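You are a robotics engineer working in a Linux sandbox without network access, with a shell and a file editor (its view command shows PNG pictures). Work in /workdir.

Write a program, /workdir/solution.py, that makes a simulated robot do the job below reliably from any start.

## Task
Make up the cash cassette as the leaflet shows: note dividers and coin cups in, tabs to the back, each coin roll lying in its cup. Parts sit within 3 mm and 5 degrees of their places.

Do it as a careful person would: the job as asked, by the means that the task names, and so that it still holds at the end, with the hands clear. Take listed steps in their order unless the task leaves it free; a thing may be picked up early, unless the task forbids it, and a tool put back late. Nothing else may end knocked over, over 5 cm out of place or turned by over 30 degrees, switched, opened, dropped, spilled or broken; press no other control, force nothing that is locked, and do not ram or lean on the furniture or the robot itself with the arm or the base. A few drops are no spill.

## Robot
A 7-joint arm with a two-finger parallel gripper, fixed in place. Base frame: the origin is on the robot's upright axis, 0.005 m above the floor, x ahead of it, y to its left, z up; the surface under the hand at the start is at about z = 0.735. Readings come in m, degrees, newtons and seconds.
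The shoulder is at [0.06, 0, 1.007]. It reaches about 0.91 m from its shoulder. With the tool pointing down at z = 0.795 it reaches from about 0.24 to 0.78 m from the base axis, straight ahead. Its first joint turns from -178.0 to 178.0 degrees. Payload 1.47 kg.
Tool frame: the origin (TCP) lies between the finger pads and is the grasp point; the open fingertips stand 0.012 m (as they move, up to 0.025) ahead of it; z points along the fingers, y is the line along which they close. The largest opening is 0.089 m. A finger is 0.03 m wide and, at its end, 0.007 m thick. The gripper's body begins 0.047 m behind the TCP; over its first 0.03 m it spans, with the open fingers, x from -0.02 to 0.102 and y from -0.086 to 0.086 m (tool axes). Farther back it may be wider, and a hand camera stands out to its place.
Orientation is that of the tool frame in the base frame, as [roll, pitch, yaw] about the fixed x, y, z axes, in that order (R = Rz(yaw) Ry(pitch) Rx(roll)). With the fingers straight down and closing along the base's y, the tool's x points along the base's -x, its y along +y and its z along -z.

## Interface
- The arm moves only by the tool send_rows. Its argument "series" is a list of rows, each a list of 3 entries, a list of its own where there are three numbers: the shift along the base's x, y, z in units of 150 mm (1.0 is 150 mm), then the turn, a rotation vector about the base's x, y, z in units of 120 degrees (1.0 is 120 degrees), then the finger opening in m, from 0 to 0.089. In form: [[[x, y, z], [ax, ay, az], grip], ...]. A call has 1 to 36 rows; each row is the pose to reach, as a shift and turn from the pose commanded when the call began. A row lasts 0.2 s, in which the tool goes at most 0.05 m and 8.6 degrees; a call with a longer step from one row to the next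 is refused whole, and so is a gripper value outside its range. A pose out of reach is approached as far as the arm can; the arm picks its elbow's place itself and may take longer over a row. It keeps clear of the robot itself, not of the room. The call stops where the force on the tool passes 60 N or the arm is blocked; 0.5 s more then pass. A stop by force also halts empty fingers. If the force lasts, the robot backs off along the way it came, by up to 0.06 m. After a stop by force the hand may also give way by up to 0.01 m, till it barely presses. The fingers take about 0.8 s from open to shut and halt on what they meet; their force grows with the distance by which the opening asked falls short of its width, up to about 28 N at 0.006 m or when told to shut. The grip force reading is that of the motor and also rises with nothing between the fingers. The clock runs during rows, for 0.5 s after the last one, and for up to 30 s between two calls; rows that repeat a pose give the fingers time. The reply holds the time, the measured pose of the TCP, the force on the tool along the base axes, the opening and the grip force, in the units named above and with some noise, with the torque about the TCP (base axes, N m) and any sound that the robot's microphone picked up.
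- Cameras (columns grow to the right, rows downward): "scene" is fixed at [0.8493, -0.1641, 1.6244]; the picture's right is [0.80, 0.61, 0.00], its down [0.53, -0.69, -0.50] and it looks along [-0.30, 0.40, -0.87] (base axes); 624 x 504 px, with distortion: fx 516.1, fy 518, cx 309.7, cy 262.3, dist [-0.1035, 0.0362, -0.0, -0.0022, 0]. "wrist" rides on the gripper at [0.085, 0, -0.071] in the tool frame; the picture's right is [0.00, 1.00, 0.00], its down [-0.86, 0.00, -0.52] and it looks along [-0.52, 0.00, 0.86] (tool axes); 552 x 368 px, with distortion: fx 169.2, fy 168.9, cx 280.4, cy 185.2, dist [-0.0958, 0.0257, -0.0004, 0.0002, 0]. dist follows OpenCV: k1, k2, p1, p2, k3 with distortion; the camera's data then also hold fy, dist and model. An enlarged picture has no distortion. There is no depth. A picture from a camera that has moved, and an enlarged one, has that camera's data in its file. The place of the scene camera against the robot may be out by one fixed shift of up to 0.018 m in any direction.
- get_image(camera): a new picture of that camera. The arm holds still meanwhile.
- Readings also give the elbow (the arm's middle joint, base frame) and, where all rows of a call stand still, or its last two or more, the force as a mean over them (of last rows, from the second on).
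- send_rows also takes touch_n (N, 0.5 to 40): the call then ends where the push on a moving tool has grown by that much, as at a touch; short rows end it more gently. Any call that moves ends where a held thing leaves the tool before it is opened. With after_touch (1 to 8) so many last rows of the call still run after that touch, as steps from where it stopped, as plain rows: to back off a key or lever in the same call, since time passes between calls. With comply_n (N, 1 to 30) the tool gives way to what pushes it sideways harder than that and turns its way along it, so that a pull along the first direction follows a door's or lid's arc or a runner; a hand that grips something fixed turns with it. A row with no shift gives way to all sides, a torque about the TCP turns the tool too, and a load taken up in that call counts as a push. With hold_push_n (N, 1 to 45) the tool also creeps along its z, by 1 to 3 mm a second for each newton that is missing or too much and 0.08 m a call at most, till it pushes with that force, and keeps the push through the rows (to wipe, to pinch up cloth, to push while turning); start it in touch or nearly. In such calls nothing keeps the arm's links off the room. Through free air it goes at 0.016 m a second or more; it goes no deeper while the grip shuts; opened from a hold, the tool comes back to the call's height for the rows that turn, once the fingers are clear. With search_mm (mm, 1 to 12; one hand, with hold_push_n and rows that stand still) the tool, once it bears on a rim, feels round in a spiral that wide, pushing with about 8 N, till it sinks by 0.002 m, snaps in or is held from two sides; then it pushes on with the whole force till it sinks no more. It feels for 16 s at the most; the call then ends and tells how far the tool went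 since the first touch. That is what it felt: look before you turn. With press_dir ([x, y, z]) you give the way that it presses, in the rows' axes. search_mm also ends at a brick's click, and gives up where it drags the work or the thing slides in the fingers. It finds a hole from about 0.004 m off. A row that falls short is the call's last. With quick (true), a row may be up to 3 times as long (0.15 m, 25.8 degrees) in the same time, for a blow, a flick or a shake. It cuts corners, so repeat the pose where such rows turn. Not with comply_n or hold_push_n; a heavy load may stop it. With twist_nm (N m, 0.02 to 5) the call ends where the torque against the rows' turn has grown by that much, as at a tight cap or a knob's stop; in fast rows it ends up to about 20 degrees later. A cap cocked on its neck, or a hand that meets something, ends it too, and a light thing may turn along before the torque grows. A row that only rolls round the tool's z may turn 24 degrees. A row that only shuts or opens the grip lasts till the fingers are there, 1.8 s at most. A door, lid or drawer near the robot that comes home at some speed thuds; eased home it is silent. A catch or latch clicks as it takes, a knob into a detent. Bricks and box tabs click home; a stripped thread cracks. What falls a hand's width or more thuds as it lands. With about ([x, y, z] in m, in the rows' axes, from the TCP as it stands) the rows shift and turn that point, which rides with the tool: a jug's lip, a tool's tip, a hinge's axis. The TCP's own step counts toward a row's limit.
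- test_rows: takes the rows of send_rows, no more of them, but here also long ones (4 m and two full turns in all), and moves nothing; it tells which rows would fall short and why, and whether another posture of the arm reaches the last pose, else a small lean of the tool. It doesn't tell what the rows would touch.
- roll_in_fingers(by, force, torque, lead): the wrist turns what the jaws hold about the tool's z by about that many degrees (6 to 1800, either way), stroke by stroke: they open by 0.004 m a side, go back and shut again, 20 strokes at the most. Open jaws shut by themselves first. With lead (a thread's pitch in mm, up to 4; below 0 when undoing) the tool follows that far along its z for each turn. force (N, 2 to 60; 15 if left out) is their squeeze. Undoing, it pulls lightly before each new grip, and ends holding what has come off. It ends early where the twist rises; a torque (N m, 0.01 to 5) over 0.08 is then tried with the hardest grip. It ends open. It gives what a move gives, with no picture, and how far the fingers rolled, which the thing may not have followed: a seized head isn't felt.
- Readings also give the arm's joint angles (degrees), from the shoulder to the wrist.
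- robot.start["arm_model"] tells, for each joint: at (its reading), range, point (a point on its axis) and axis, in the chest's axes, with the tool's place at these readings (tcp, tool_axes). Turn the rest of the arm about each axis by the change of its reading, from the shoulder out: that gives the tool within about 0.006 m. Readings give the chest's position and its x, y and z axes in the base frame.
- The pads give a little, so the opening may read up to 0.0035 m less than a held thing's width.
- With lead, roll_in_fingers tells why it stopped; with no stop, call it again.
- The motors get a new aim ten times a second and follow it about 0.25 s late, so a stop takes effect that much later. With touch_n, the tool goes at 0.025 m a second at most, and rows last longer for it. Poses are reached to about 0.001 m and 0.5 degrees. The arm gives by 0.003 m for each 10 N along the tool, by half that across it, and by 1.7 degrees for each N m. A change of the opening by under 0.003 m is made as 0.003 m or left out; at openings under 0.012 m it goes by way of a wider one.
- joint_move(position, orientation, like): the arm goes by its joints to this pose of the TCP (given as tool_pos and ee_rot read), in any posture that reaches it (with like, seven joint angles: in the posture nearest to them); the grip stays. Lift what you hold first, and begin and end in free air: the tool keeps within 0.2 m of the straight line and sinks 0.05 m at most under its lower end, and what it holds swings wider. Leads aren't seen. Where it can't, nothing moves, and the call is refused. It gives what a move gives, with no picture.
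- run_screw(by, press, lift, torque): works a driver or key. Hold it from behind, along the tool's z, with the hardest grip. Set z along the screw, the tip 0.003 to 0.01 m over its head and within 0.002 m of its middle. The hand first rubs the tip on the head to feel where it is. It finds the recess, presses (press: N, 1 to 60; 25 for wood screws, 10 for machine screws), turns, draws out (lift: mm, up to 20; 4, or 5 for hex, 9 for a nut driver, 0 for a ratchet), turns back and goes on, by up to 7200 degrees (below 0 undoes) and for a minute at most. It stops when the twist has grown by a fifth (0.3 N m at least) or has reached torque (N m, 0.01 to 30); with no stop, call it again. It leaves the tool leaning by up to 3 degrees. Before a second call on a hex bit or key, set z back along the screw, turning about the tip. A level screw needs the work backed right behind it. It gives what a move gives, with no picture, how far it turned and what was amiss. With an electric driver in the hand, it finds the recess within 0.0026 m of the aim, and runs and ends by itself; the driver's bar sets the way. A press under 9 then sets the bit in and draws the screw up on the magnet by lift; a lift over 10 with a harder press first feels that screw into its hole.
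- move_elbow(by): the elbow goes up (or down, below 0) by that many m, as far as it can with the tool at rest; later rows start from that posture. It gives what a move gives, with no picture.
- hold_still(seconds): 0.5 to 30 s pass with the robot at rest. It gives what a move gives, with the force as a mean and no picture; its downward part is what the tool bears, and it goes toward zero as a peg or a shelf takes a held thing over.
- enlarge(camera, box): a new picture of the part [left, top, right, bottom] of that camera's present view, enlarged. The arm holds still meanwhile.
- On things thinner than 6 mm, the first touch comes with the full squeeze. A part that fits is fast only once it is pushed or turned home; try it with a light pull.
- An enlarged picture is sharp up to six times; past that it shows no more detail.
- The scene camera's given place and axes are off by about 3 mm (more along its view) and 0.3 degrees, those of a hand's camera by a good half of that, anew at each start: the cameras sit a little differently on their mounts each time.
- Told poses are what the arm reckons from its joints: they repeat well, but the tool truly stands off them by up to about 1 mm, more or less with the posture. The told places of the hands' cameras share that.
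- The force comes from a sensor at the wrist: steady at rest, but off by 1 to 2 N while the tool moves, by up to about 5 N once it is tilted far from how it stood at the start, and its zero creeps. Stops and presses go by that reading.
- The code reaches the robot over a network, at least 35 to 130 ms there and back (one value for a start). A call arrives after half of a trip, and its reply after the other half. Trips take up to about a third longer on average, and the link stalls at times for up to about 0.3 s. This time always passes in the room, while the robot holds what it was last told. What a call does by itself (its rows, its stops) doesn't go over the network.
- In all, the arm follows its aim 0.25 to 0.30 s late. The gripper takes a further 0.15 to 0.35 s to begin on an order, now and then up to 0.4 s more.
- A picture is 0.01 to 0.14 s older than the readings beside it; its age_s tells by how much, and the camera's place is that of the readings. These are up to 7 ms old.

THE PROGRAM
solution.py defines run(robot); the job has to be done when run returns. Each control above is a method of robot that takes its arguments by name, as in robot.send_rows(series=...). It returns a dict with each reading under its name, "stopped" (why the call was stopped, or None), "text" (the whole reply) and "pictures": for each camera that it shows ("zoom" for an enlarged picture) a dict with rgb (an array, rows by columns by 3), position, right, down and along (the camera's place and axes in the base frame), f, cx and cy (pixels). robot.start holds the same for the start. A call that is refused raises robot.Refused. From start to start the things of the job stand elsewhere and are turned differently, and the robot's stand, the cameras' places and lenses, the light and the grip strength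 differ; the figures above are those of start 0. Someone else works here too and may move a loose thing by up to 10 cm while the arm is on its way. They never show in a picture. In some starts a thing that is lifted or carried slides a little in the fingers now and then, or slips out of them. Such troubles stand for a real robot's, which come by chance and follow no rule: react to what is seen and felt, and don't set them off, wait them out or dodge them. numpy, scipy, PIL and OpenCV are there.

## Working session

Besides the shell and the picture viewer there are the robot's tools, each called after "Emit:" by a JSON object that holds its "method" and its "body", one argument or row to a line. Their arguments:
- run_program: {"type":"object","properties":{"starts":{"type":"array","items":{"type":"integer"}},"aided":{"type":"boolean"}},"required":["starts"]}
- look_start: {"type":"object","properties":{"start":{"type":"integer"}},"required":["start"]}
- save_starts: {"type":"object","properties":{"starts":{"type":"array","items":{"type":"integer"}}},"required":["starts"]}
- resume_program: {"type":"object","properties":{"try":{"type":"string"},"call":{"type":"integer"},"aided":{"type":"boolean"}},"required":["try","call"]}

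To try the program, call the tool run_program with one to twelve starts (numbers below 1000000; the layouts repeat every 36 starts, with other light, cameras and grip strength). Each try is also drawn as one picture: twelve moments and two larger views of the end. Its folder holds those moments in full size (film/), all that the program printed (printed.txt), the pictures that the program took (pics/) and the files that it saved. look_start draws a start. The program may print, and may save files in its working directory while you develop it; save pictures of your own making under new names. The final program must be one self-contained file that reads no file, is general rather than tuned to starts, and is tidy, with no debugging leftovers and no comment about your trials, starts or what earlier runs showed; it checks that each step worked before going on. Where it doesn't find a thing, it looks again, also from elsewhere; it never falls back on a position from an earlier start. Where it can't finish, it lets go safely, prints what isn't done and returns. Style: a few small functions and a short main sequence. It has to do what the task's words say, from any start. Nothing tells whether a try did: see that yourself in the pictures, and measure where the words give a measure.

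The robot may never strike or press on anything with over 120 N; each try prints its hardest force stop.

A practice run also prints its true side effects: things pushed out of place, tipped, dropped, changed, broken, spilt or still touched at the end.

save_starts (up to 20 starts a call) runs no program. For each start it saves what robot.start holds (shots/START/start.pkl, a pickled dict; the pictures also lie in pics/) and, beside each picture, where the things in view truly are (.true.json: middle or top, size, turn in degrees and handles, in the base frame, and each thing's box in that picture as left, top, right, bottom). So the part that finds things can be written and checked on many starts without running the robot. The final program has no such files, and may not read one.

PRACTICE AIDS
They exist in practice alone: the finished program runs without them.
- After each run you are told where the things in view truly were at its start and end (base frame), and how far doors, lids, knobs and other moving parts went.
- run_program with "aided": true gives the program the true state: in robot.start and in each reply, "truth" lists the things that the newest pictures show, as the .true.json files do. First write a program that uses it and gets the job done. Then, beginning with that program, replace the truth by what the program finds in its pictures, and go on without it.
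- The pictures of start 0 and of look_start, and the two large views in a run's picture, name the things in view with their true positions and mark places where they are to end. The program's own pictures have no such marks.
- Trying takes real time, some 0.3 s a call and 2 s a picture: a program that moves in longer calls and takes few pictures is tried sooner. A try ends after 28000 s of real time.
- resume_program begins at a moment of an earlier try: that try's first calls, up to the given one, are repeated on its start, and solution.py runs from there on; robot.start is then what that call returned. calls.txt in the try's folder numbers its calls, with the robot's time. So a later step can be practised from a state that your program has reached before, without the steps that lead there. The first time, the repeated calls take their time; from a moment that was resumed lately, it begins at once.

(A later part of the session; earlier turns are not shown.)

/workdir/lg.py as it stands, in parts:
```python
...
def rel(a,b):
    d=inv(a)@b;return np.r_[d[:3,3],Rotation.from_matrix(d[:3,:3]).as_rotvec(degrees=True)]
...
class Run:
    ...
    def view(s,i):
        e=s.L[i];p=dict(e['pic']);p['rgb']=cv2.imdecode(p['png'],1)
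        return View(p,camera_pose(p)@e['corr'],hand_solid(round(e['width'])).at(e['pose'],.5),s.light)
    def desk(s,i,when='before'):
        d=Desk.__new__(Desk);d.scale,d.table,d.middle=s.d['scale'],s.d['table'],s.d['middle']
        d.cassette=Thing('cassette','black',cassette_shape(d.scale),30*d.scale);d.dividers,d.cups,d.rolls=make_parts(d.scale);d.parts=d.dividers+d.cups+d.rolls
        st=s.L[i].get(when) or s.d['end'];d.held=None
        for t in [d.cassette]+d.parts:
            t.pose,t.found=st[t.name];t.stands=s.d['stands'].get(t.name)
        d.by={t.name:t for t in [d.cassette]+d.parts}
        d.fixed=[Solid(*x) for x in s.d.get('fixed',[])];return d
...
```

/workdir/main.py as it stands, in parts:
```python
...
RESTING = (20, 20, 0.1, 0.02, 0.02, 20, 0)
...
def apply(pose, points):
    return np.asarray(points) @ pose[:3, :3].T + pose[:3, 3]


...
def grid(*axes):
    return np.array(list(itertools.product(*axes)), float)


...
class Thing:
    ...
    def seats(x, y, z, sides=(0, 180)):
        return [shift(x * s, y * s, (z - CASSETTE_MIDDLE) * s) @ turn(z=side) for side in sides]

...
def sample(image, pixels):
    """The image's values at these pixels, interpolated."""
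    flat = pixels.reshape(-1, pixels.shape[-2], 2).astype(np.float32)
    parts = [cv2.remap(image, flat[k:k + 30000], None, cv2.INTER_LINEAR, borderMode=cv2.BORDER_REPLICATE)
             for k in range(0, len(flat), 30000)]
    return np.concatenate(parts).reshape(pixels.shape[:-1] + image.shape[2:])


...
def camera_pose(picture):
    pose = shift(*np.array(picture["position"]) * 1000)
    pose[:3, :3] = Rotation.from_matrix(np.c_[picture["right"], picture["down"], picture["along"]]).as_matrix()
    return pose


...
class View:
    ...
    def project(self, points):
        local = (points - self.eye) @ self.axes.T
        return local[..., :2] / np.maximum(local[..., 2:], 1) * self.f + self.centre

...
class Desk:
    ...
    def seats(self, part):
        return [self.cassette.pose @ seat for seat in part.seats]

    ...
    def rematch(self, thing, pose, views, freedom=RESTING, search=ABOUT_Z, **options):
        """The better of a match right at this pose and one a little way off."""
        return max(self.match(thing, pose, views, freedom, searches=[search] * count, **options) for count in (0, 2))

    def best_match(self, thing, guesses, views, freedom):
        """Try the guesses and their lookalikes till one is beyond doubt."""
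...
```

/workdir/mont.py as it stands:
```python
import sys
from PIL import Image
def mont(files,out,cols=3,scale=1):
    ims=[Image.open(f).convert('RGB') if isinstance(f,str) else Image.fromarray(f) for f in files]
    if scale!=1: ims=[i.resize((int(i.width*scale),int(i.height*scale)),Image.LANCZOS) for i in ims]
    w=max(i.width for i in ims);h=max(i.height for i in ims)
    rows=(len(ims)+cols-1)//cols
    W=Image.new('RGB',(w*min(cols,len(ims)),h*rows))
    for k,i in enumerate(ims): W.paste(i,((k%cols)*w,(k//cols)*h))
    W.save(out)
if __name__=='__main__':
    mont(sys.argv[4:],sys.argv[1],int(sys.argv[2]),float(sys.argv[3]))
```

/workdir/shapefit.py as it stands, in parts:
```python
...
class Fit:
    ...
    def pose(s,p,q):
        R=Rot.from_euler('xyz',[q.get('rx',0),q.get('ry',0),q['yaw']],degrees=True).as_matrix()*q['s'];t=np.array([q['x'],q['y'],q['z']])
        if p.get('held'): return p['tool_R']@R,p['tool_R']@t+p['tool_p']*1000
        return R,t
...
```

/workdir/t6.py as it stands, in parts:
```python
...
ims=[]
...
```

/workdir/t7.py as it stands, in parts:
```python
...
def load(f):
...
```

```bash
cd /workdir && python3 sm.py 012 330; ls runs/012_start50
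```

```text
##### 012_start50
  2 euro cup True [-0.3 0.1 -0.2 -0.1 0.2 -0.3] | p26 hover 0.10/0.00 [-0.2 -0.2 0. -0. -0. 0.3]; p26 hover 0.18/-0.14 [12.9 -3.3 0.1 -0. -0. 1.4]; IT HAS BEEN MOVED
  2 euro roll True [-1.5 0.7 0.3 0.8 0. 0.7] | p80 held 0.57/0.90 [ 0. 0. 0. 0. -0.1 0. ]; p86 held 0.09/0.90 [-0. -0. 0. 0. -0. 0.]
  1 euro roll True [ 0.3 1.2 0.9 0.7 -0. -0.5] | p94 held 0.54/0.92 [-0. 0. 0. -0. 0. 0.]
  10 cent roll True [-0.2 0.3 1.5 0.4 -0. 0.7] | p114 held 0.49/0.78 [-0. -0. 0. 0. 0.1 -0.1]
  2 cent roll True [-0.5 -0.4 0.3 0.3 -0. 0. ] | p128 unsure note it 0.74/0.95; p134 unsure note it 0.75/0.98
  The cassette is made up.
  END cpu 50 clock 842.0
##### 012_start51
  note divider 1 True [-0.4 -0.2 1.5 -1.1 0.7 -0.4] | p9 held 0.45/0.78 [ 0.2 0. 0. 0. -0.2 0.2]
  5 cent cup True [ 0.2 -0.5 2. -0.6 -0.2 -0.1] | [#219]touch
  1 euro roll False [-3.1 -3.3 -6.7 -1. -0. 0.2] | p87 unsure note it 0.72/1.00; p88 hover 0.39/1.00 [-0.3 -0.4 -0. 0. -0.1 2.7]; p88 hover 0.76/1.00 [ 6.3 4.9 0.2 -0. 0.1 -3. ]; IT HAS BEEN MOVED; [#336]touch; p91 hover 0.31/1.00 [-0.8 -0.1 0. 0. 0. 4.1]; p91 hover 0.80/1.00 [-2.6 6.5 -0.1 -0. 0. 0.1]; IT HAS BEEN MOVED; [#344]touch; p94 hover 0.47/1.00 [-1.9 -0.6 0. -0. -0. -0
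  50 cent roll True [ 0.2 1.1 1.7 -0.2 0. -0.4] | p103 unsure note cassette 0.71/1.00
  20 cent roll True [ 0.2 -0.7 1. 0.1 0. 0. ] | p115 unsure note it 0.71/0.99
  10 cent roll True [ 0.3 -0.3 1.3 -0.5 -0. 0.2] | p123 unsure note it 0.73/0.87
  5 cent roll False [-9.5 8. 12. 0.1 -0. 0.3] | p127 unsure note cassette 0.73/1.00; p131 unsure note it 0.74/0.83; p132 hover 0.59/0.77 [-0.7 0.5 0. 0. 0. 0.5]; p132 hover 0.43/0.60 [-5.6 -1.5 0. -0. -0.1 -5. ]; [#480]touch; IT IS NOT BETWEEN THE FING; p136 unsure note it 0.62/0.85; p137 hover 0.40/0.73 [ 0.5 -0.7 -0. 0. 0. -0.4]; p137 hover 0.65/0.76 [ 0.5 -7.9 -0. 0. 0. -0
  2 cent roll False [-4.5 0.1 1.3 0. -0. -0.5] | THERE IS NO ROOM TO GRASP 
  1 cent roll True [-1. 0.7 -0.8 0.1 -0. -0.1] | p165 unsure note it 0.71/0.98
  5 cent roll False [-8.8 8.4 13. -0.4 -0. 0.4] | p172 hover 0.41/0.76 [ 0.1 -0.6 0. -0. 0. 0.1]; p172 hover 0.62/0.77 [ 0.3 -9. -0. 0. 0. 0.8]; IT HAS BEEN MOVED; p175 hover 0.39/0.82 [ 0.3 0.1 -0. -0. -0. 1. ]; p175 hover 0.47/0.83 [ 2.1 -7.5 -0.1 -0. 0.1 -6.2]; IT HAS BEEN MOVED; p178 hover 0.42/0.75 [ 0.3 -0.1 0. 0. 0. -0.5]; p178 hover 0.67/0.78 [ 0.3 -8.9 -0.1 0. -0. 1. ]
  2 cent roll False [-4.6 -0.2 0.5 0. -0. -0.4] | THERE IS NO ROOM TO GRASP 
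  Not done: 5 cent roll, 2 cent roll
  END cpu 81 clock 1028.0
##### 012_start52
  1 euro cup True [-0.4 0.2 0.5 -0.1 0. 0. ] | [#112]touch; p32 hover 0.22/0.20 [-0.2 0. 0. 0. 0. 0.1]; p32 hover 0.37/0.24 [-3.6 4.1 0. 0. 0. 0.3]; IT HAS BEEN MOVED
  1 cent cup True [ 0.1 0.2 -0.1 0.1 0.2 0.2] | [#285]SLIP; THE ARM WAS STOPPED ON ITS
  2 euro roll True [-0.9 1.2 1.6 0.5 0. 0.2] | p85 held 0.43/0.89 [ 0. 0. 0. -0. 0.1 0. ]
  1 euro roll True [ 0.3 -0.1 0.6 -0.3 -0. 0. ] | p91 held 0.33/0.94 [-0. 0. -0. -0. 0.2 0. ]
  50 cent roll False [-4.5 2. 1.3 0.1 0. -0.2] | p97 held 0.47/0.72 [-0.1 -0. 0. 0. 0. -0.2]; THERE IS NO ROOM TO GRASP 
  20 cent roll False [-0.2 3.1 1. -0.1 0. 0. ] | p103 held 0.36/0.82 [ 0.1 0. 0. -0. 0.1 0. ]; THERE IS NO ROOM TO GRASP 
  10 cent roll True [0.4 0.6 0.7 0.4 0. 0.2] | p109 held 0.42/0.78 [ 0. 0. 0. -0. 0.2 0. ]
  5 cent roll True [ 0.1 1.5 1.6 0.4 0. -0.4] | p117 held 0.26/0.67 [ 0.1 0. 0. 0. -0.1 0.1]
  2 cent roll True [-2.1 0.9 1.5 0.5 0. -0.2] | p125 held 0.55/0.93 [ 0.1 0. 0. 0. -0.1 0.1]
  50 cent roll False [-4.7 1.7 1.1 0.3 0. -0.2] | THERE IS NO ROOM TO GRASP 
  20 cent roll False [-0.2 3.1 1.2 -0.1 0. -0.1] | THERE IS NO ROOM TO GRASP 
  Not done: 50 cent roll, 20 cent roll
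  END cpu 38 clock 837.8
##### 012_start53
  note divider 1 True [-0. 0.3 1.9 -0.4 -0.6 -0.2] | p9 held 0.41/0.94 [ 0. -0. 0. 0. 0. 0.]
  note divider 2 True [-0.2 0.6 1.7 -1.1 -0.3 0.5] | p15 held 0.24/0.97 [ 0. -0. -0. -0. 0. -0.]; p19 unsure note it 0.73/0.92
  1 cent cup True [ 0.5 0.3 0.9 -0.4 0.1 0.2] | p71 unsure note cassette 0.74/1.00
  1 euro roll True [ 0.3 -0.1 1.1 0.8 -0. 0.3] | p83 held 0.18/0.83 [ 0. 0. 0. -0. 0.1 0. ]
  10 cent roll True [ 1.9 -0.1 -2.2 -0.6 -0. 0.3] | p103 held 0.49/0.74 [-0. 0. 0. 0. 0.1 -0.1]
  1 cent roll False [ 499.1 -277.4 -10.4 -0.1 -0. 1.5] | p121 held 0.58/0.87 [-0. -0. 0. 0. 0.2 -0. ]; p126 hover 0.03/0.07 [-0.1 0.4 -0. 0. -0. -0.8]; p126 hover 0.45/0.53 [ -7.8 -12.4 0.1 -0. 0. 0.1]; IT HAS BEEN MOVED; p130 unsure note it 0.57/0.31; p131 hover 0.09/0.02 [-0.8 1.5 -0. 0. 0. 0.9]; p131 hover 0.36/0.07 [-6.9 -0.9 0. 0. -0. -0.2]; IT HAS BEEN MOVED; p135 lost note it 0
  1 cent roll False [ 793.9 -132.8 -12.2 0.1 -0. -0.8] | THERE IS NO ROOM TO GRASP 
  Not done: 1 cent roll
  END cpu 81 clock 930.3
##### 012_start55
  1 euro roll False [ 3.5 0.8 0.7 -0.5 -0. 0.6] | [#333]touch; THE FINGERS MET SOMETHING ; [#342]touch; THE FINGERS MET SOMETHING ; [#351]touch; THE FINGERS MET SOMETHING ; [#360]touch; THE FINGERS MET SOMETHING 
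  50 cent roll False [ 4.2 1.4 1.8 -0. -0. 0.1] | p110 hover 0.95/0.83 [-0.8 -2.8 0. 0. -0. -0. ]; [#400]touch; THE FINGERS MET SOMETHING ; p113 hover 0.96/0.82 [-0.6 -3.1 0. -0. 0. -0. ]; [#409]touch; THE FINGERS MET SOMETHING ; p116 hover 0.95/0.84 [-0.6 -2.6 0. 0. 0. -0. ]; [#420]touch; THE FINGERS MET SOMETHING ; [#431]touch; THE FINGERS MET SOMETHING 
  20 cent roll False [ 4.4 0.2 0.9 0.6 -0. -0. ] | p125 held 0.55/0.81 [-0.1 0. 0. -0. -0.1 -0. ]; THERE IS NO ROOM TO GRASP 
  10 cent roll False [ 4.8 0.8 0.3 0.2 -0. 0.1] | p131 held 0.47/0.74 [-0. -0. 0. 0. 0. -0.1]; p134 hover 0.12/0.82 [ 0.3 6.5 0. 0. -0. 1.6]; [#493]touch; THE FINGERS MET SOMETHING ; THERE IS NO ROOM TO GRASP 
  5 cent roll False [ 4.8 -0. 0.8 0.1 -0. 0. ] | THERE IS NO ROOM TO GRASP 
  2 cent roll True [ 0.7 0.3 0.6 0.3 -0. 0.9] | p146 unsure note it 0.72/0.93; p152 unsure note it 0.73/0.97
  1 cent roll False [-5.5 -0.6 0.7 0.6 -0. 0.3] | p160 unsure note it 0.74/0.98; THERE IS NO ROOM TO GRASP 
  1 euro roll False [ 4.6 1.3 1.2 -0.1 -0. -0.1] | p164 unsure note it 0.74/0.98; [#595]touch; THE FINGERS MET SOMETHING ; [#606]touch; THE FINGERS MET SOMETHING ; [#615]touch; THE FINGERS MET SOMETHING ; [#629]touch; THE FINGERS MET SOMETHING ; p180 unsure note it 0.73/0.90; [#643]touch; THE FINGERS MET SOMETHING 
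  50 cent roll False [ 4.3 1.2 1.5 0.2 -0. -0.1] | p186 hover 0.96/0.84 [-0.6 -2.8 0. 0. 0. 0. ]; [#658]touch; THE FINGERS MET SOMETHING ; [#667]touch; THE FINGERS MET SOMETHING ; p192 hover 0.95/0.84 [-0.6 -3.1 0. 0. 0. -0. ]; IT HAS BEEN MOVED; p195 hover 0.97/0.82 [-0.7 -2.9 0. -0. 0. 0.1]; [#684]touch; THE FINGERS MET SOMETHING ; p198 hover 0.94/0.82 [-0.8 -2.7 0. 0. 0. 0. ]
  20 cent roll False [ 4.3 0.1 0.8 0.7 -0. 0.1] | p204 unsure note it 0.71/0.97; [#713]touch; THE FINGERS MET SOMETHING ; [#728]touch; THE FINGERS MET SOMETHING ; p214 unsure note it 0.73/0.94; THERE IS NO ROOM TO GRASP 
  10 cent roll False [ 4.7 1. 0.7 0.2 -0. 0.1] | THERE IS NO ROOM TO GRASP 
  5 cent roll False [ 4.8 0.1 1.6 0.1 -0. 0.2] | THERE IS NO ROOM TO GRASP 
  1 cent roll False [-6.2 -0.8 -0.2 0.8 -0. -0.1] | p222 unsure note it 0.70/0.98; THERE IS NO ROOM TO GRASP 
  Not done: 1 euro roll, 50 cent roll, 20 cent roll, 10 cent roll, 5 cent roll, 1 cent roll
  END cpu 100 clock 1189.5
##### 012_start56
  2 euro roll True [-0.7 -0.3 0.8 0.7 0. -0.3] | p77 held 0.35/0.85 [-0. 0. 0. -0. -0.1 -0. ]; p81 unsure note it 0.74/0.85; p83 held 0.25/0.79 [-0. 0.1 0. -0. 0. -0. ]; p83 unsure note cassette 0.69/1.00
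  1 euro roll False [-2.4 7.6 0.8 -0.5 -0. 0.3] | p91 held 0.34/0.87 [-0. 0. -0. 0. 0. -0.]; p91 unsure note cassette 0.72/1.00; THERE IS NO ROOM TO GRASP 
  50 cent roll True [-0.3 1.5 1.3 0.1 -0. -0.3] | p97 held 0.50/0.75 [-0.1 -0. 0. 0. 0.2 -0. ]; p97 unsure note cassette 0.73/1.00
  20 cent roll False [-1.8 6.1 0.8 -1.2 -0. 0.1] | p105 held 0.50/0.82 [-0.1 0. 0. 0. 0. -0.1]; p105 lost note cassette 0.50/1.00; p106 held 0.49/0.84 [-0.1 0. -0. 0. 0. -0.1]; p106 lost note cassette 0.45/1.00; [#400]touch; IT DOES NOT GO IN; p112 held 0.39/0.82 [ 0. 0. 0. 0. 0.1 -0.1]; p112 lost note cassette 0.41/1.00; p113 held 0.42/0.82 [-0.1 -0. 0. 0. 0.1 -0.1]; p113 lost 
  10 cent roll False [ 1.3 5.3 -2.3 -1.1 -0. -0.2] | p141 held 0.57/0.77 [-0. 0. 0. 0. 0.2 -0.1]; p141 lost note cassette 0.51/1.00; p142 lost note cassette 0.51/1.00; [#539]touch; IT DOES NOT GO IN; p148 held 0.58/0.76 [ 0. 0. 0. 0. 0. -0.1]; p148 lost note cassette 0.43/1.00; p149 held 0.53/0.75 [ 0. 0. 0. 0. 0. -0.1]; p149 lost note cassette 0.41/1.00; [#567]touch; IT DOES NOT 
  5 cent roll False [ 0.8 4.9 0.8 0.8 -0. -0. ] | p161 held 0.53/0.74 [ 0.1 0. 0. 0. 0.1 -0. ]; p161 lost note cassette 0.47/1.00; p162 held 0.52/0.73 [ 0.1 0. 0. 0. 0.1 -0.1]; p162 lost note cassette 0.41/1.00; [#620]touch; IT DOES NOT GO IN; p168 held 0.41/0.73 [ 0.1 0. -0. 0. -0.2 0. ]; THERE IS NO ROOM TO GRASP 
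  2 cent roll True [-0.2 0.8 0.8 -0.2 -0. -0.1] | p178 unsure note it 0.73/0.95
  1 euro roll False [-0.2 7.6 0.4 0.3 -0. -0.2] | [#706]touch; THE FINGERS MET SOMETHING ; THERE IS NO ROOM TO GRASP 
  20 cent roll False [-2.2 5.4 0.1 0.7 -0. -0.2] | THERE IS NO ROOM TO GRASP 
  10 cent roll False [-0.2 5.7 0.5 -0.2 -0. 0. ] | THERE IS NO ROOM TO GRASP 
  5 cent roll False [ 0.8 4.7 0.5 0.7 -0. 0.1] | THERE IS NO ROOM TO GRASP 
  Not done: 1 euro roll, 20 cent roll, 10 cent roll, 5 cent roll
  END cpu 62 clock 1231.7
##### 012_start57
  50 cent cup True [-0.3 0.6 -0.4 0.5 -0.4 0. ] | [#158]touch
  2 euro roll True [-1.6 -0.3 0.8 -0.2 0. -1.3] | p77 held 0.58/0.86 [-0.1 0. 0. 0. 0.2 -0.1]; p80 hover 0.85/0.80 [-4.2 -0.1 -0. -0. 0. 0.3]; p81 held 0.48/0.87 [ 0. 0.1 -0. -0. 0.1 0. ]
  1 euro roll False [ 8.2 24.9 20.1 -32.9 3.3 -11.2] | p93 unsure note it 0.69/0.91; p94 hover 0.56/0.86 [ 0.3 -0.1 0. 0. 0. 0.1]; p94 hover 0.40/0.86 [ 0.4 -2.2 0.1 0. 0. 0.2]; [#381]touch; p95 held 0.35/1.00 [-0. 0.1 0. -0. 0.3 -0. ]; [#384]touch; p96 held 0.31/0.99 [0. 0. 0. 0. 0.2 0. ]; [#387]touch; [#391]touch; IT DOES NOT GO IN; p100 unsure note it 0.60/0.95; p101 hover 0.52/0
  50 cent roll False [-5.4 1.4 2. -0. -0. -0. ] | THERE IS NO ROOM TO GRASP 
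  20 cent roll False [ 2.9 0.6 1.5 0.2 -0. 0.1] | p129 lost track 1 euro roll 0.49/0.92; p133 unsure note 1 euro roll 0.57/0.89; THERE IS NO ROOM TO GRASP 
  5 cent roll False [ 4.4 0.3 1.1 -0.1 -0. 1. ] | THERE IS NO ROOM TO GRASP 
  2 cent roll True [-0.8 1.4 0.3 -1.5 -0. 0.1] | p149 unsure note it 0.74/0.94; p155 unsure note it 0.69/0.99
  1 euro roll False [ 4.7 -1.3 35.1 0.2 0. 0. ] | p165 unsure note it 0.62/0.91; p166 hover 0.56/0.83 [-0.7 -7.1 -1.9 -0. 0.4 -1.5]; p166 hover 0.64/0.97 [-0.9 14.6 4. -0. 0.4 -1.3]; IT HAS BEEN MOVED; p170 unsure note it 0.64/0.90; p171 hover 0.73/0.94 [-0.5 -2.9 0. 0. 0. 0.3]; IT IS NOT BETWEEN THE FING; p175 unsure note it 0.68/0.90; IT IS NOT BETWEEN THE FING; p180 unsure n
  50 cent roll False [-5.6 1.2 1.8 -0.1 -0. 0.1] | THERE IS NO ROOM TO GRASP 
  20 cent roll False [ 2.9 0.6 1.3 0.2 -0. 0.1] | THERE IS NO ROOM TO GRASP 
  5 cent roll False [ 5.4 -0.1 -0.9 -3.8 -0. -0.2] | p198 unsure note it 0.73/0.83; THERE IS NO ROOM TO GRASP 
  Not done: 1 euro roll, 50 cent roll, 20 cent roll, 5 cent roll
  END cpu 112 clock 1151.5
##### 012_start58
  2 euro cup True [ 0.3 -0.1 -0.1 -0.1 0.2 0.1] | p27 held 0.74/0.95 [-0.2 1.8 -0.7 -2.9 0.1 0.2]; p27 held 0.93/0.95 [-0.2 0.3 -1.5 -4.7 0.1 0.1]; [#99]touch
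  1 euro cup True [-0.4 -0.5 0.2 -0.1 0.2 0.1] | p33 held 0.57/0.87 [ 0. 0.3 2.8 0.5 -0.1 0. ]; p33 held 0.88/0.99 [ 0. -0.1 -5.5 0.7 -0.1 -0. ]
  1 cent cup True [ 0.2 0.3 0.3 -0.2 0.5 0.5] | [#257]SLIP; THE ARM WAS STOPPED ON ITS
  2 euro roll True [-1. 0.7 1.4 0.4 0. -0.9] | p78 held 0.36/0.91 [-0. -0. -0. 0. 0. -0.]
  1 euro roll False [ 0.3 19.8 0. -1. 0. -0.1] | p84 held 0.52/0.92 [-0. 0. 0. -0. 0.2 0. ]; THERE IS NO ROOM TO GRASP 
  50 cent roll True [-0.1 -1.2 1.1 -0.2 0. 0.4] | p90 held 0.57/0.75 [-0.1 0. -0. -0. -0. -0.2]; [#341]touch; [#357]touch; THE FINGERS MET SOMETHING 
  20 cent roll False [5. 0.2 1.3 0.5 0. 0.4] | p103 held 0.59/0.82 [-0.1 -0. 0. 0. 0.1 -0.1]; THERE IS NO ROOM TO GRASP 
  10 cent roll False [5.3 1. 1.3 0.1 0. 0.2] | THERE IS NO ROOM TO GRASP 
  2 cent roll True [-1.4 0.1 -0.2 -1.2 0. 1. ] | p121 unsure note it 0.72/0.91; [#452]SLIP; THE ARM WAS STOPPED ON ITS; p126 unsure note it 0.73/0.91
  1 cent roll False [ 5. -0.1 1. 0.9 0. -0.1] | THERE IS NO ROOM TO GRASP 
  20 cent roll False [ 5. -0.1 1. 0.6 0. 0.5] | THERE IS NO ROOM TO GRASP 
  10 cent roll False [5.3 1.2 1.7 0.1 0. 0.2] | THERE IS NO ROOM TO GRASP 
  1 cent roll False [ 4.7 -0.4 0.6 1.3 0. -0.1] | THERE IS NO ROOM TO GRASP 
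  Not done: 20 cent roll, 10 cent roll, 1 cent roll
  END cpu 56 clock 805.8
calls.txt
film
film.png
log.pkl
pics
printed.txt
solution.py
```

View /workdir/runs/012_start55/film.png

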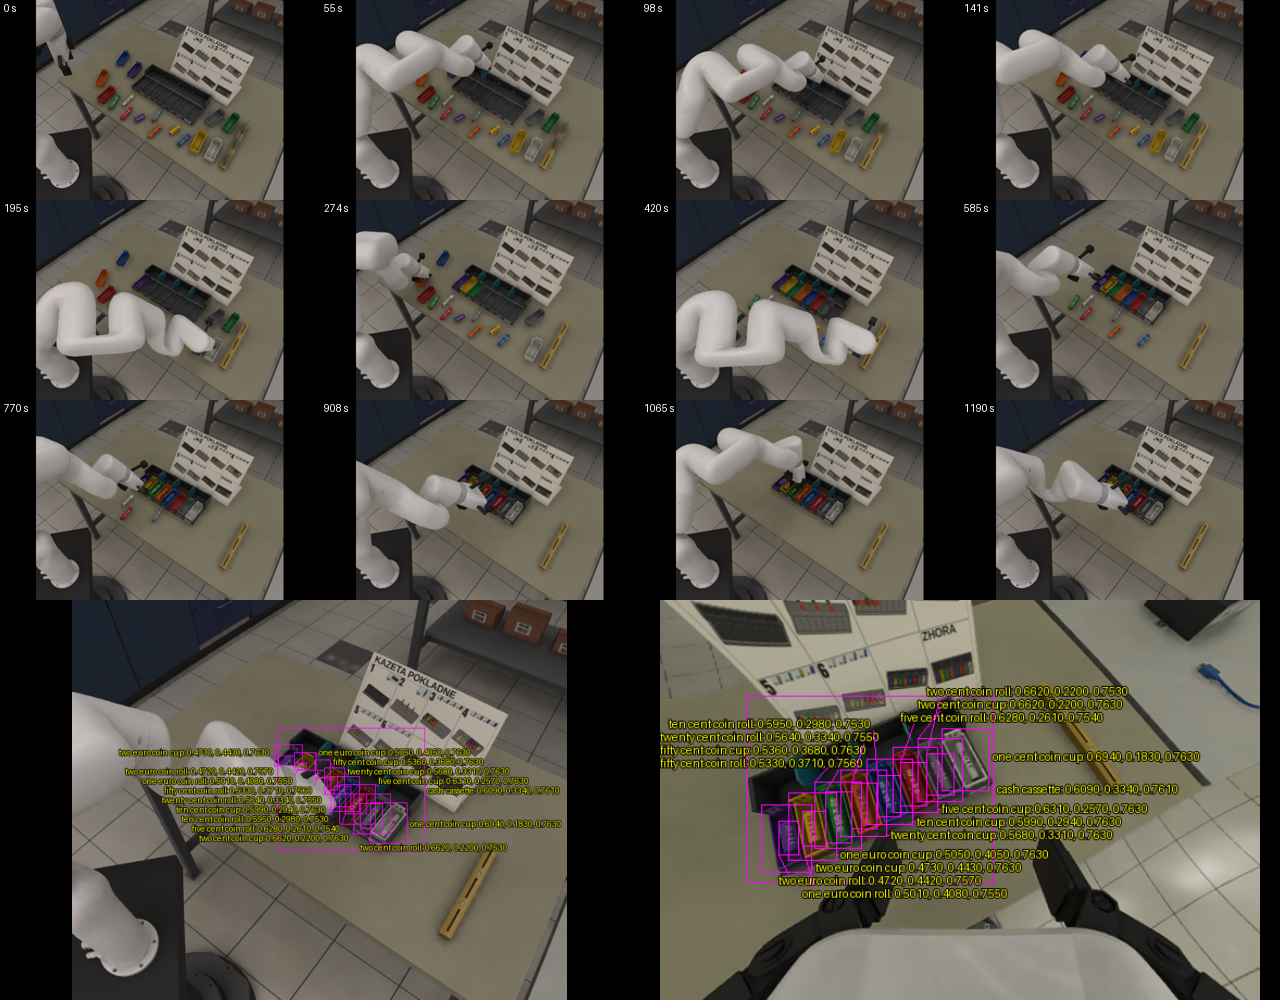

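```bash
cd /workdir && awk '/==  20 cent roll/,/RESULT 20 cent roll/' runs/012_start55/printed.txt | head -60 | grep -v '  err' | cut -c1-190
```

```text
==  20 cent roll 678.2
  EXAMINE 20 cent roll [  77.4 -233.3   10.8   -0.    -0.   171.6]
  #439 send_rows n=7  t=680.5 p=[393.6 192.4 884.7] F=[0.0, -0.7, 0.3] M=[0.12, 0.03, 0.03] g=88.3 q=[ 45 -18 -15 155 -17  30  28] 
  #440 PIC 122 pose-aim [-0.7  0.3  0.4 -0.1 -0.  -0. ]
  #441 send_rows n=6  t=682.4 p=[444.5  18.9 884.8] F=[-0.1, -1.0, 0.2] M=[0.14, 0.01, 0.05] g=88.3 q=[ 38 -22 -38 155 -19  30  -1] 
  #442 PIC 123 pose-aim [-0.6 -0.7  0.3 -0.1 -0.  -0. ]
      track 2 cent roll 0.67/0.91 [-0.   0.9 -0.   0.  -0.  -0.7] 
      note 20 cent roll 0.98/0.92 [ 0.3  0.4 -0.6  0.1 -0.  -0. ]  
  PLAN 20 cent roll at [  77.1 -233.6   10.2] to [-24.8 -33.4  20.1] tcp [ 0.  -0.  19.5] z [-0.0, 0.0, -1.0] w 21.7 open 37.7 drop 21.5 cost 4.3
  #443 send_rows n=3  t=684.2 p=[444.7  20.  955.1] F=[0.1, -0.9, 0.5] M=[0.13, 0.05, 0.04] g=88.3 q=[ 37 -31 -34 148 -20  45   1] 
  #444 send_rows n=6  t=686.7 p=[481.9 122.9 865.8] F=[0.2, -0.7, 0.4] M=[0.12, 0.04, 0.0] g=37.5 q=[ 53   3 -37 132   3  46 -18] 
  #445 send_rows n=16 T t=690.5 p=[481.6 123.6 789.4] F=[-0.1, -0.9, -0.3] M=[0.15, -0.02, 0.01] g=37.5 q=[ 52  15 -35 135  15  34 -27] 
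  #446 PIC 124 pose-aim [-0.5 -0.8  0.7 -0.   0.2 -0. ]
      hover 0.98/0.97 [ 0.   0.2 -0.  -0.  -0.  -0.1]
      hover 0.98/0.97 [ 0.   0.2 -0.  -0.  -0.  -0.1]
  #447 send_rows n=9 T t=693.0 p=[481.8 123.5 765.1] F=[0.2, -0.7, 0.5] M=[0.11, 0.03, 0.01] g=37.5 q=[ 49  19 -32 135  20  31 -30] 
  #448 send_rows n=1  t=695.1 p=[481.8 123.9 765.2] F=[-0.8, -1.7, 0.5] M=[0.15, -0.09, -0.02] g=21.7 q=[ 50  19 -32 135  20  31 -30] 
  #449 send_rows n=4  t=696.5 p=[481.4 124.5 788.7] F=[-0.1, -1.0, -2.4] M=[0.17, -0.02, -0.01] g=21.7 q=[ 51  15 -34 135  15  34 -27] 
  #450 send_rows n=5  t=698.1 p=[482.  123.9 829.9] F=[0.0, -0.8, -2.2] M=[0.13, 0.01, 0.0] g=21.7 q=[ 53   8 -37 134   8  40 -22] 
  #451 send_rows n=12  t=701.1 p=[567.5 331.5 829.6] F=[0.1, -0.9, -2.3] M=[0.15, 0.01, 0.01] g=21.7 q=[ 53  37 -24  92  18  55 -18] 
  #452 send_rows n=6 T t=702.9 p=[567.6 331.4 800. ] F=[0.0, -0.8, -2.0] M=[0.12, 0.0, 0.01] g=21.7 q=[ 52  40 -23  93  18  51 -19] 
  #453 PIC 125 pose-aim [-0.2 -0.4 -0.3 -0.1  0.1  0. ]
      held 0.55/0.81 [-0.1  0.   0.  -0.  -0.1 -0. ]
      note cassette 0.90/1.00 [ 0.6 -0.3  0.   0.   0.   0.1]  
  #454 send_rows n=2  t=704.1 p=[567.7 331.8 800.8] F=[0.2, -0.8, -2.2] M=[0.12, 0.03, 0.01] g=21.7 q=[ 52  40 -23  93  18  51 -19] 
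  #455 send_rows n=2 T t=705.0 p=[567.8 331.7 796.3] F=[0.1, -0.8, -2.3] M=[0.12, 0.02, 0.0] g=21.7 q=[ 53  40 -24  93  20  51 -20] 
  #456 send_rows n=1  t=706.4 p=[567.6 331.8 796.1] F=[0.0, -0.5, 0.3] M=[0.08, -0.01, 0.0] g=25.1 q=[ 53  40 -24  93  20  51 -20] 
  EXAMINE 20 cent roll [ -24.8  -33.4   20.1    0.     0.  -180. ]
  #457 send_rows n=3  t=707.5 p=[567.1 331.7 865.1] F=[-0.3, -1.0, 0.1] M=[0.15, -0.04, 0.0] g=25.1 q=[ 54  34 -26  90  16  59 -17] 
  #458 send_rows n=7  t=709.5 p=[428.5 348.3 869.9] F=[0.2, -0.6, 0.2] M=[0.07, 0.05, 0.05] g=88.7 q=[ 90   6 -48 144 -24   1  33] 
  #459 PIC 126 pose-aim [ 0.  -0.4  0.2 -0.   0.1  0.1]
  #460 send_rows n=4  t=711.0 p=[428.4 348.2 954.7] F=[-0.1, -1.1, 0.3] M=[0.11, 0.03, 0.08] g=88.7 q=[ 98 -12 -54 138 -40  22  42] 
  #461 joint_move n=0  t=713.0 p=[504.9 245.1 959.9] F=[0.3, -1.3, 0.4] M=[0.14, 0.08, 0.09] g=88.7 q=[ 52  -9 -24 139  10  19 -22] 
  #462 send_rows n=4  t=714.4 p=[527.  198.5 869.8] F=[0.0, -0.9, 0.1] M=[0.12, 0.02, 0.08] g=88.7 q=[ 54   5 -26 140  53   6 -56] 
  #463 PIC 127 pose-aim [-0.2  0.5 -0.2  0.   0.1 -0. ]
      track cassette 0.90/1.00 [-0.3  0.2 -0.  -0.   0.  -0.1] 
      track 2 cent roll 0.71/0.92 [-0.6 -0.6  0.  -0.   0.   0.1] 
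      note 20 cent roll 0.79/0.99 [ 3.8  0.6  0.9  0.6 -0.   0.1]  
20 cent roll: there is no room to grasp it
RESULT 20 cent roll False [ 4.4  0.2  0.9  0.6 -0.  -0. ]
==  20 cent roll 1084.5
  EXAMINE 20 cent roll [ -29.2  -33.6   20.9    0.    -0.8 -179.9]
```

```bash
cd /workdir && python3 lg.py 012_start51 85,86,87,88 2 1 False && cp v/a.png v/b.png && python3 lg.py 012_start56 91,105,106,141 2 1 True
```

```text
(no output)
```

View /workdir/v/b.png

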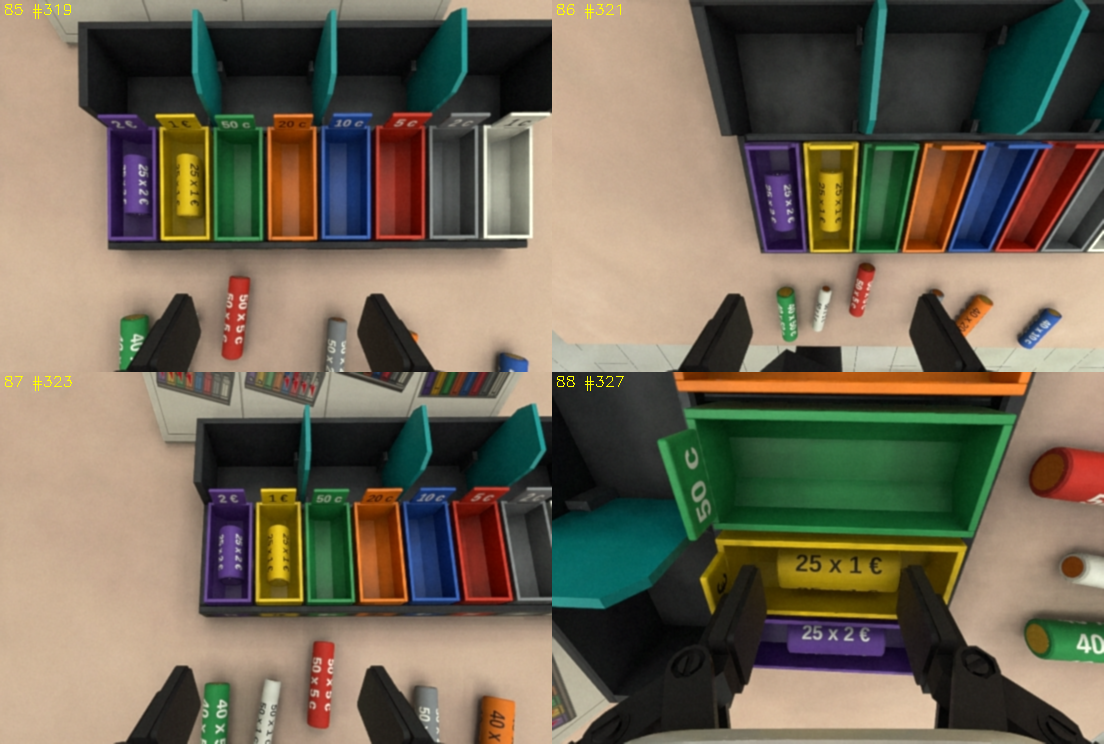

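View /workdir/v/a.png

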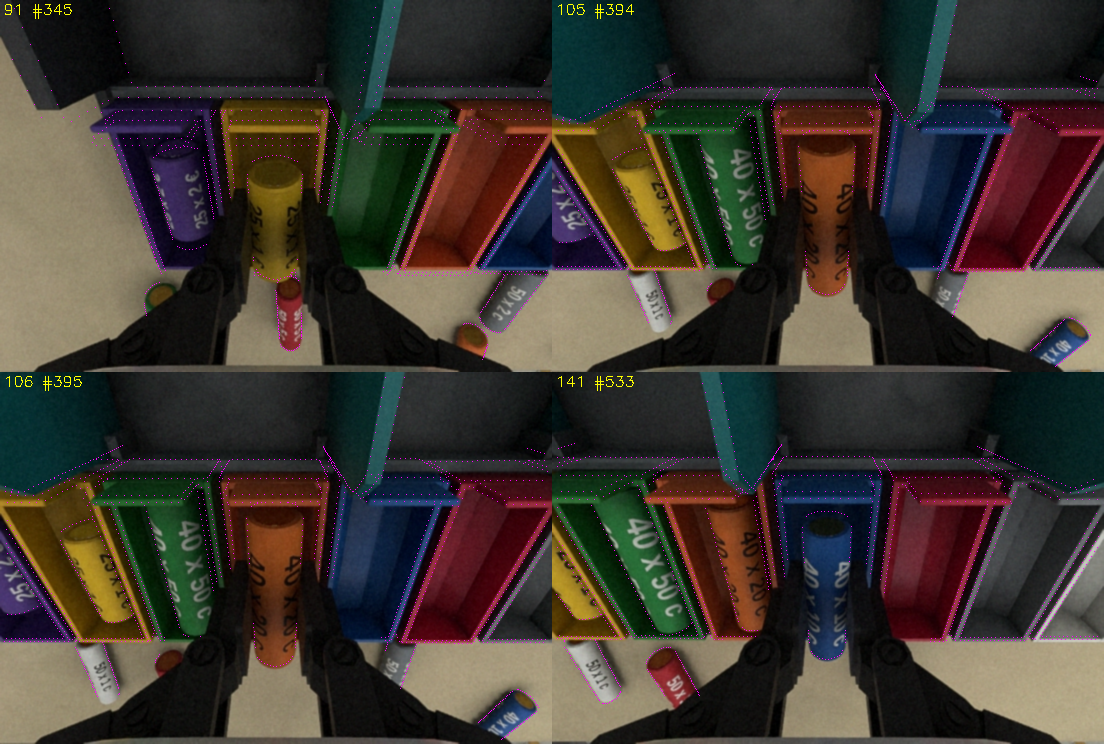

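```bash
cd /workdir && cat > t11.py <<'EOF'
# dataset: top views of cups (with / without roll) from a run
from lg import *
import pickle
W={'2 euro':'two euro','1 euro':'one euro','50 cent':'fifty cent','20 cent':'twenty cent','10 cent':'ten cent','5 cent':'five cent','2 cent':'two cent','1 cent':'one cent'}
out=[]
for st in (50,51,52,53,55,56,57,58):
    R=Run(f'012_start{st}');cnt={}
    for i,e in enumerate(R.L):
        if not e['before'] or e['width']<80 or e['pic']['f']>260: continue
        eye=(camera_pose(e['pic'])@e['corr'])[:3,3];T={t['name']:t for t in e['truth']}
        cas=e['before']['cassette'][0]
        for k,n in enumerate(W):
            cp,f=e['before'][n+' cup']
            if norm(apply(inv(cas),cp[:3,3])[:2]/R.d['scale']-[51*(k-3.5),-35])>8: continue
            le=apply(inv(cp),eye)
            if abs(le[0])>25 or not -100<le[1]<60 or le[2]>260: continue
            c=T.get(W[n]+' coin cup');r=T.get(W[n]+' coin roll')
            if c is None: continue
            if r is None:
                if n=='1 cent' and '1 cent roll' in [x['part'] for x in R.L[:i+1]]: continue
                off=None
            else:
                off=(np.array(r['centre'])-c['centre'])*1000@cp[:3,:3]
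                if norm(off[:2])>60: off=None
                elif off[2]>0 or r['tilt']>5 and 0: continue
            key=(n,off is None);cnt[key]=cnt.get(key,0)+1
            if cnt[key]<=2: out.append((st,i,n,off,le))
pickle.dump(out,open('v/tops.pkl','wb'))
import collections;print(collections.Counter((o[2],o[3] is None) for o in out))
print(R.L[-1]['truth'][2])
EOF
OMP_NUM_THREADS=1 python3 t11.py; grep -h RESULT runs/01[02]*/printed.txt | grep -E 'divider|cup' | grep True | sed 's/.*\(divider\|cup\).*\[/\1 /; s/\]//' | python3 -c "
import sys,numpy as np
np.set_printoptions(precision=1,suppress=True)
L=[l.split() for l in sys.stdin]
for k in('divider','cup'):
    a=np.array([l[1:] for l in L if l[0]==k],float);print(k,len(a),a.mean(0),a.std(0),abs(a).max(0))"
```

```text
Counter({('50 cent', True): 16, ('20 cent', True): 16, ('10 cent', True): 16, ('5 cent', True): 16, ('20 cent', False): 14, ('1 euro', False): 13, ('10 cent', False): 13, ('2 euro', False): 12, ('50 cent', False): 12, ('2 cent', True): 11, ('5 cent', False): 11, ('2 euro', True): 9, ('1 euro', True): 8, ('1 cent', True): 5, ('2 cent', False): 2})
{'name': 'two euro coin roll', 'centre': [0.508, 0.41, 0.771], 'size': [0.026, 0.055, 0.026], 'yaw': -55.0, 'tilt': 3, 'foot_top_z': [0.757, 0.784]}
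divider 45 [ 0.3  0.   0.4 -0.9  0.1 -0.1] [0.9 0.7 0.6 0.5 1.2 0.2] [2.5 2.  2.2 2.2 2.8 0.5]
cup 126 [-0.1  0.1 -0.1 -0.  -0.1  0.1] [0.3 0.4 0.5 0.2 0.3 0.2] [1.1 0.9 2.  0.6 1.  0.5]
```

```bash
cd /workdir && cat > t12.py <<'EOF'
from lg import *
D=pickle.load(open('v/tops.pkl','rb'));Rs={};res={}
for st,i,n,off,le in D:
    if st not in Rs: Rs={st:Run(f'012_start{st}')}
    R=Rs[st];d=R.desk(i);v=R.view(i);cup=d.by[n+' cup'];roll=d.by[n+' roll'];roll.found=False
    cup.pose=d.rematch(cup,cup.pose,[v]).pose
    seat=cup.pose@inv(cup.seats[0])@roll.seats[0]
    m=d.best_match(roll,[seat],[v],RESTING)
    e=rel(seat,m.pose)
    res.setdefault((n,off is None),[]).append(f'{m.support:.2f}' if off is None else f'{m.support:.2f}({e[0]-off[0]:.0f},{e[1]-off[1]:.0f})')
for k in sorted(res): print(k,*res[k])
EOF
OMP_NUM_THREADS=1 python3 t12.py | sed 's/-0\([,)]\)/0\1/g; s/(0,0)//g'
```

```text
('1 cent', True) 0.89 0.58 0.86 0.91 0.87
('1 euro', False) 0.78(0,1) 0.61(-19,3) 0.87 0.84 0.76(1,0) 0.83(1,0) 0.75(1,-19) 0.78(7,0) 0.91(-1,0) 0.65(19,-18) 0.75(-17,3) 0.83 0.82
('1 euro', True) 0.88 0.50 0.66 0.67 0.88 0.89 0.59 0.64
('10 cent', False) 0.96 0.90 0.89 0.85(0,1) 0.00(-1,2) 0.94(0,-1) 0.85(1,0) 0.67(5,-16) 0.79(1,22) 0.88(-1,0) 0.89 0.83(4,-11) 0.98(0,1)
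('10 cent', True) 0.49 0.52 0.50 0.53 0.54 0.56 0.51 0.56 0.49 0.52 0.51 0.54 0.50 0.59 0.51 0.58
('2 cent', False) 0.87(-1,0) 0.76
('2 cent', True) 0.45 0.79 0.86 0.85 0.65 0.65 0.61 0.81 0.80 0.74 0.82
('2 euro', False) 0.92 0.87 0.86(0,1) 0.84(0,1) 0.88(1,0) 0.89(0,1) 0.90(0,1) 0.92(1,0) 0.49(4,-1) 0.60(5,22) 0.88(1,0) 0.85(1,0)
('2 euro', True) 0.50 0.49 0.71 0.48 0.58 0.55 0.57 0.56 0.59
('20 cent', False) 0.90(-1,0) 0.42(6,0) 0.48(16,0) 0.93 0.72 0.85 0.92(3,0) 0.80(3,-11) 0.52(7,5) 0.57(17,20) 0.83(1,0) 0.76 0.77(2,-11) 0.57(1,-2)
('20 cent', True) 0.58 0.51 0.87 0.52 0.62 0.50 0.73 0.64 0.83 0.89 0.90 0.73 0.78 0.84 0.52 0.83
('5 cent', False) 0.87 0.99(0,-1) 0.99(-1,0) 1.00 0.84(2,-1) 0.62(-3,-1) 0.87 0.90 0.73(-5,0) 0.93 0.99
('5 cent', True) 0.85 0.77 0.88 0.91 0.65 0.60 0.69 0.78 0.84 0.57 0.95 0.75 0.66 0.68 0.91 0.59
('50 cent', False) 0.92(-1,0) 0.90(0,-1) 0.71(3,0) 0.96 0.79(0,-1) 0.87 0.88(0,-7) 0.91(0,1) 0.82(2,3) 0.87(2,-5) 0.99(-1,-1) 0.97(-1,-1)
('50 cent', True) 0.62 0.72 0.59 0.60 0.58 0.61 0.59 0.64 0.33 0.72 0.75 0.78 0.68 0.73 0.63 0.60
```

```bash
cd /workdir && cat > t13.py <<'EOF'
from lg import *
D=pickle.load(open('v/tops.pkl','rb'));Rs={};out=[];ims=[];seen=set()
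for st,i,n,off,le in D:
    if st not in Rs: Rs={st:Run(f'012_start{st}')}
    R=Rs[st];d=R.desk(i);v=R.view(i);cup=d.by[n+' cup'];roll=d.by[n+' roll'];roll.found=False
    cup.pose=d.rematch(cup,cup.pose,[v]).pose
    seat=cup.pose@inv(cup.seats[0])@roll.seats[0]
    out.append((st,i,n,off,le,seat,cup.pose,d.scale))
    if (st,n,off is None) not in seen and (off is not None or st==56):
        seen.add((st,n,off is None))
        P=grid(np.linspace(56,-56,225),np.linspace(-25,25,101),(0,))[:,[1,0,2]]*d.scale
        im=sample(v.rgb,v.project(apply(seat,P)).reshape(225,101,2));im=np.clip(im/np.percentile(im.max(2),97)*255,0,255).astype(np.uint8)
        cv2.putText(im,f'{st} '+('' if off is None else f'{off[0]:.0f},{off[1]:.0f}'),(2,12),0,.4,(0,255,255));ims.append(im)
pickle.dump(out,open('v/tops2.pkl','wb'));mont(ims[:48],'v/a.png',12)
EOF
OMP_NUM_THREADS=1 python3 t13.py
```

```text
(no output)
```

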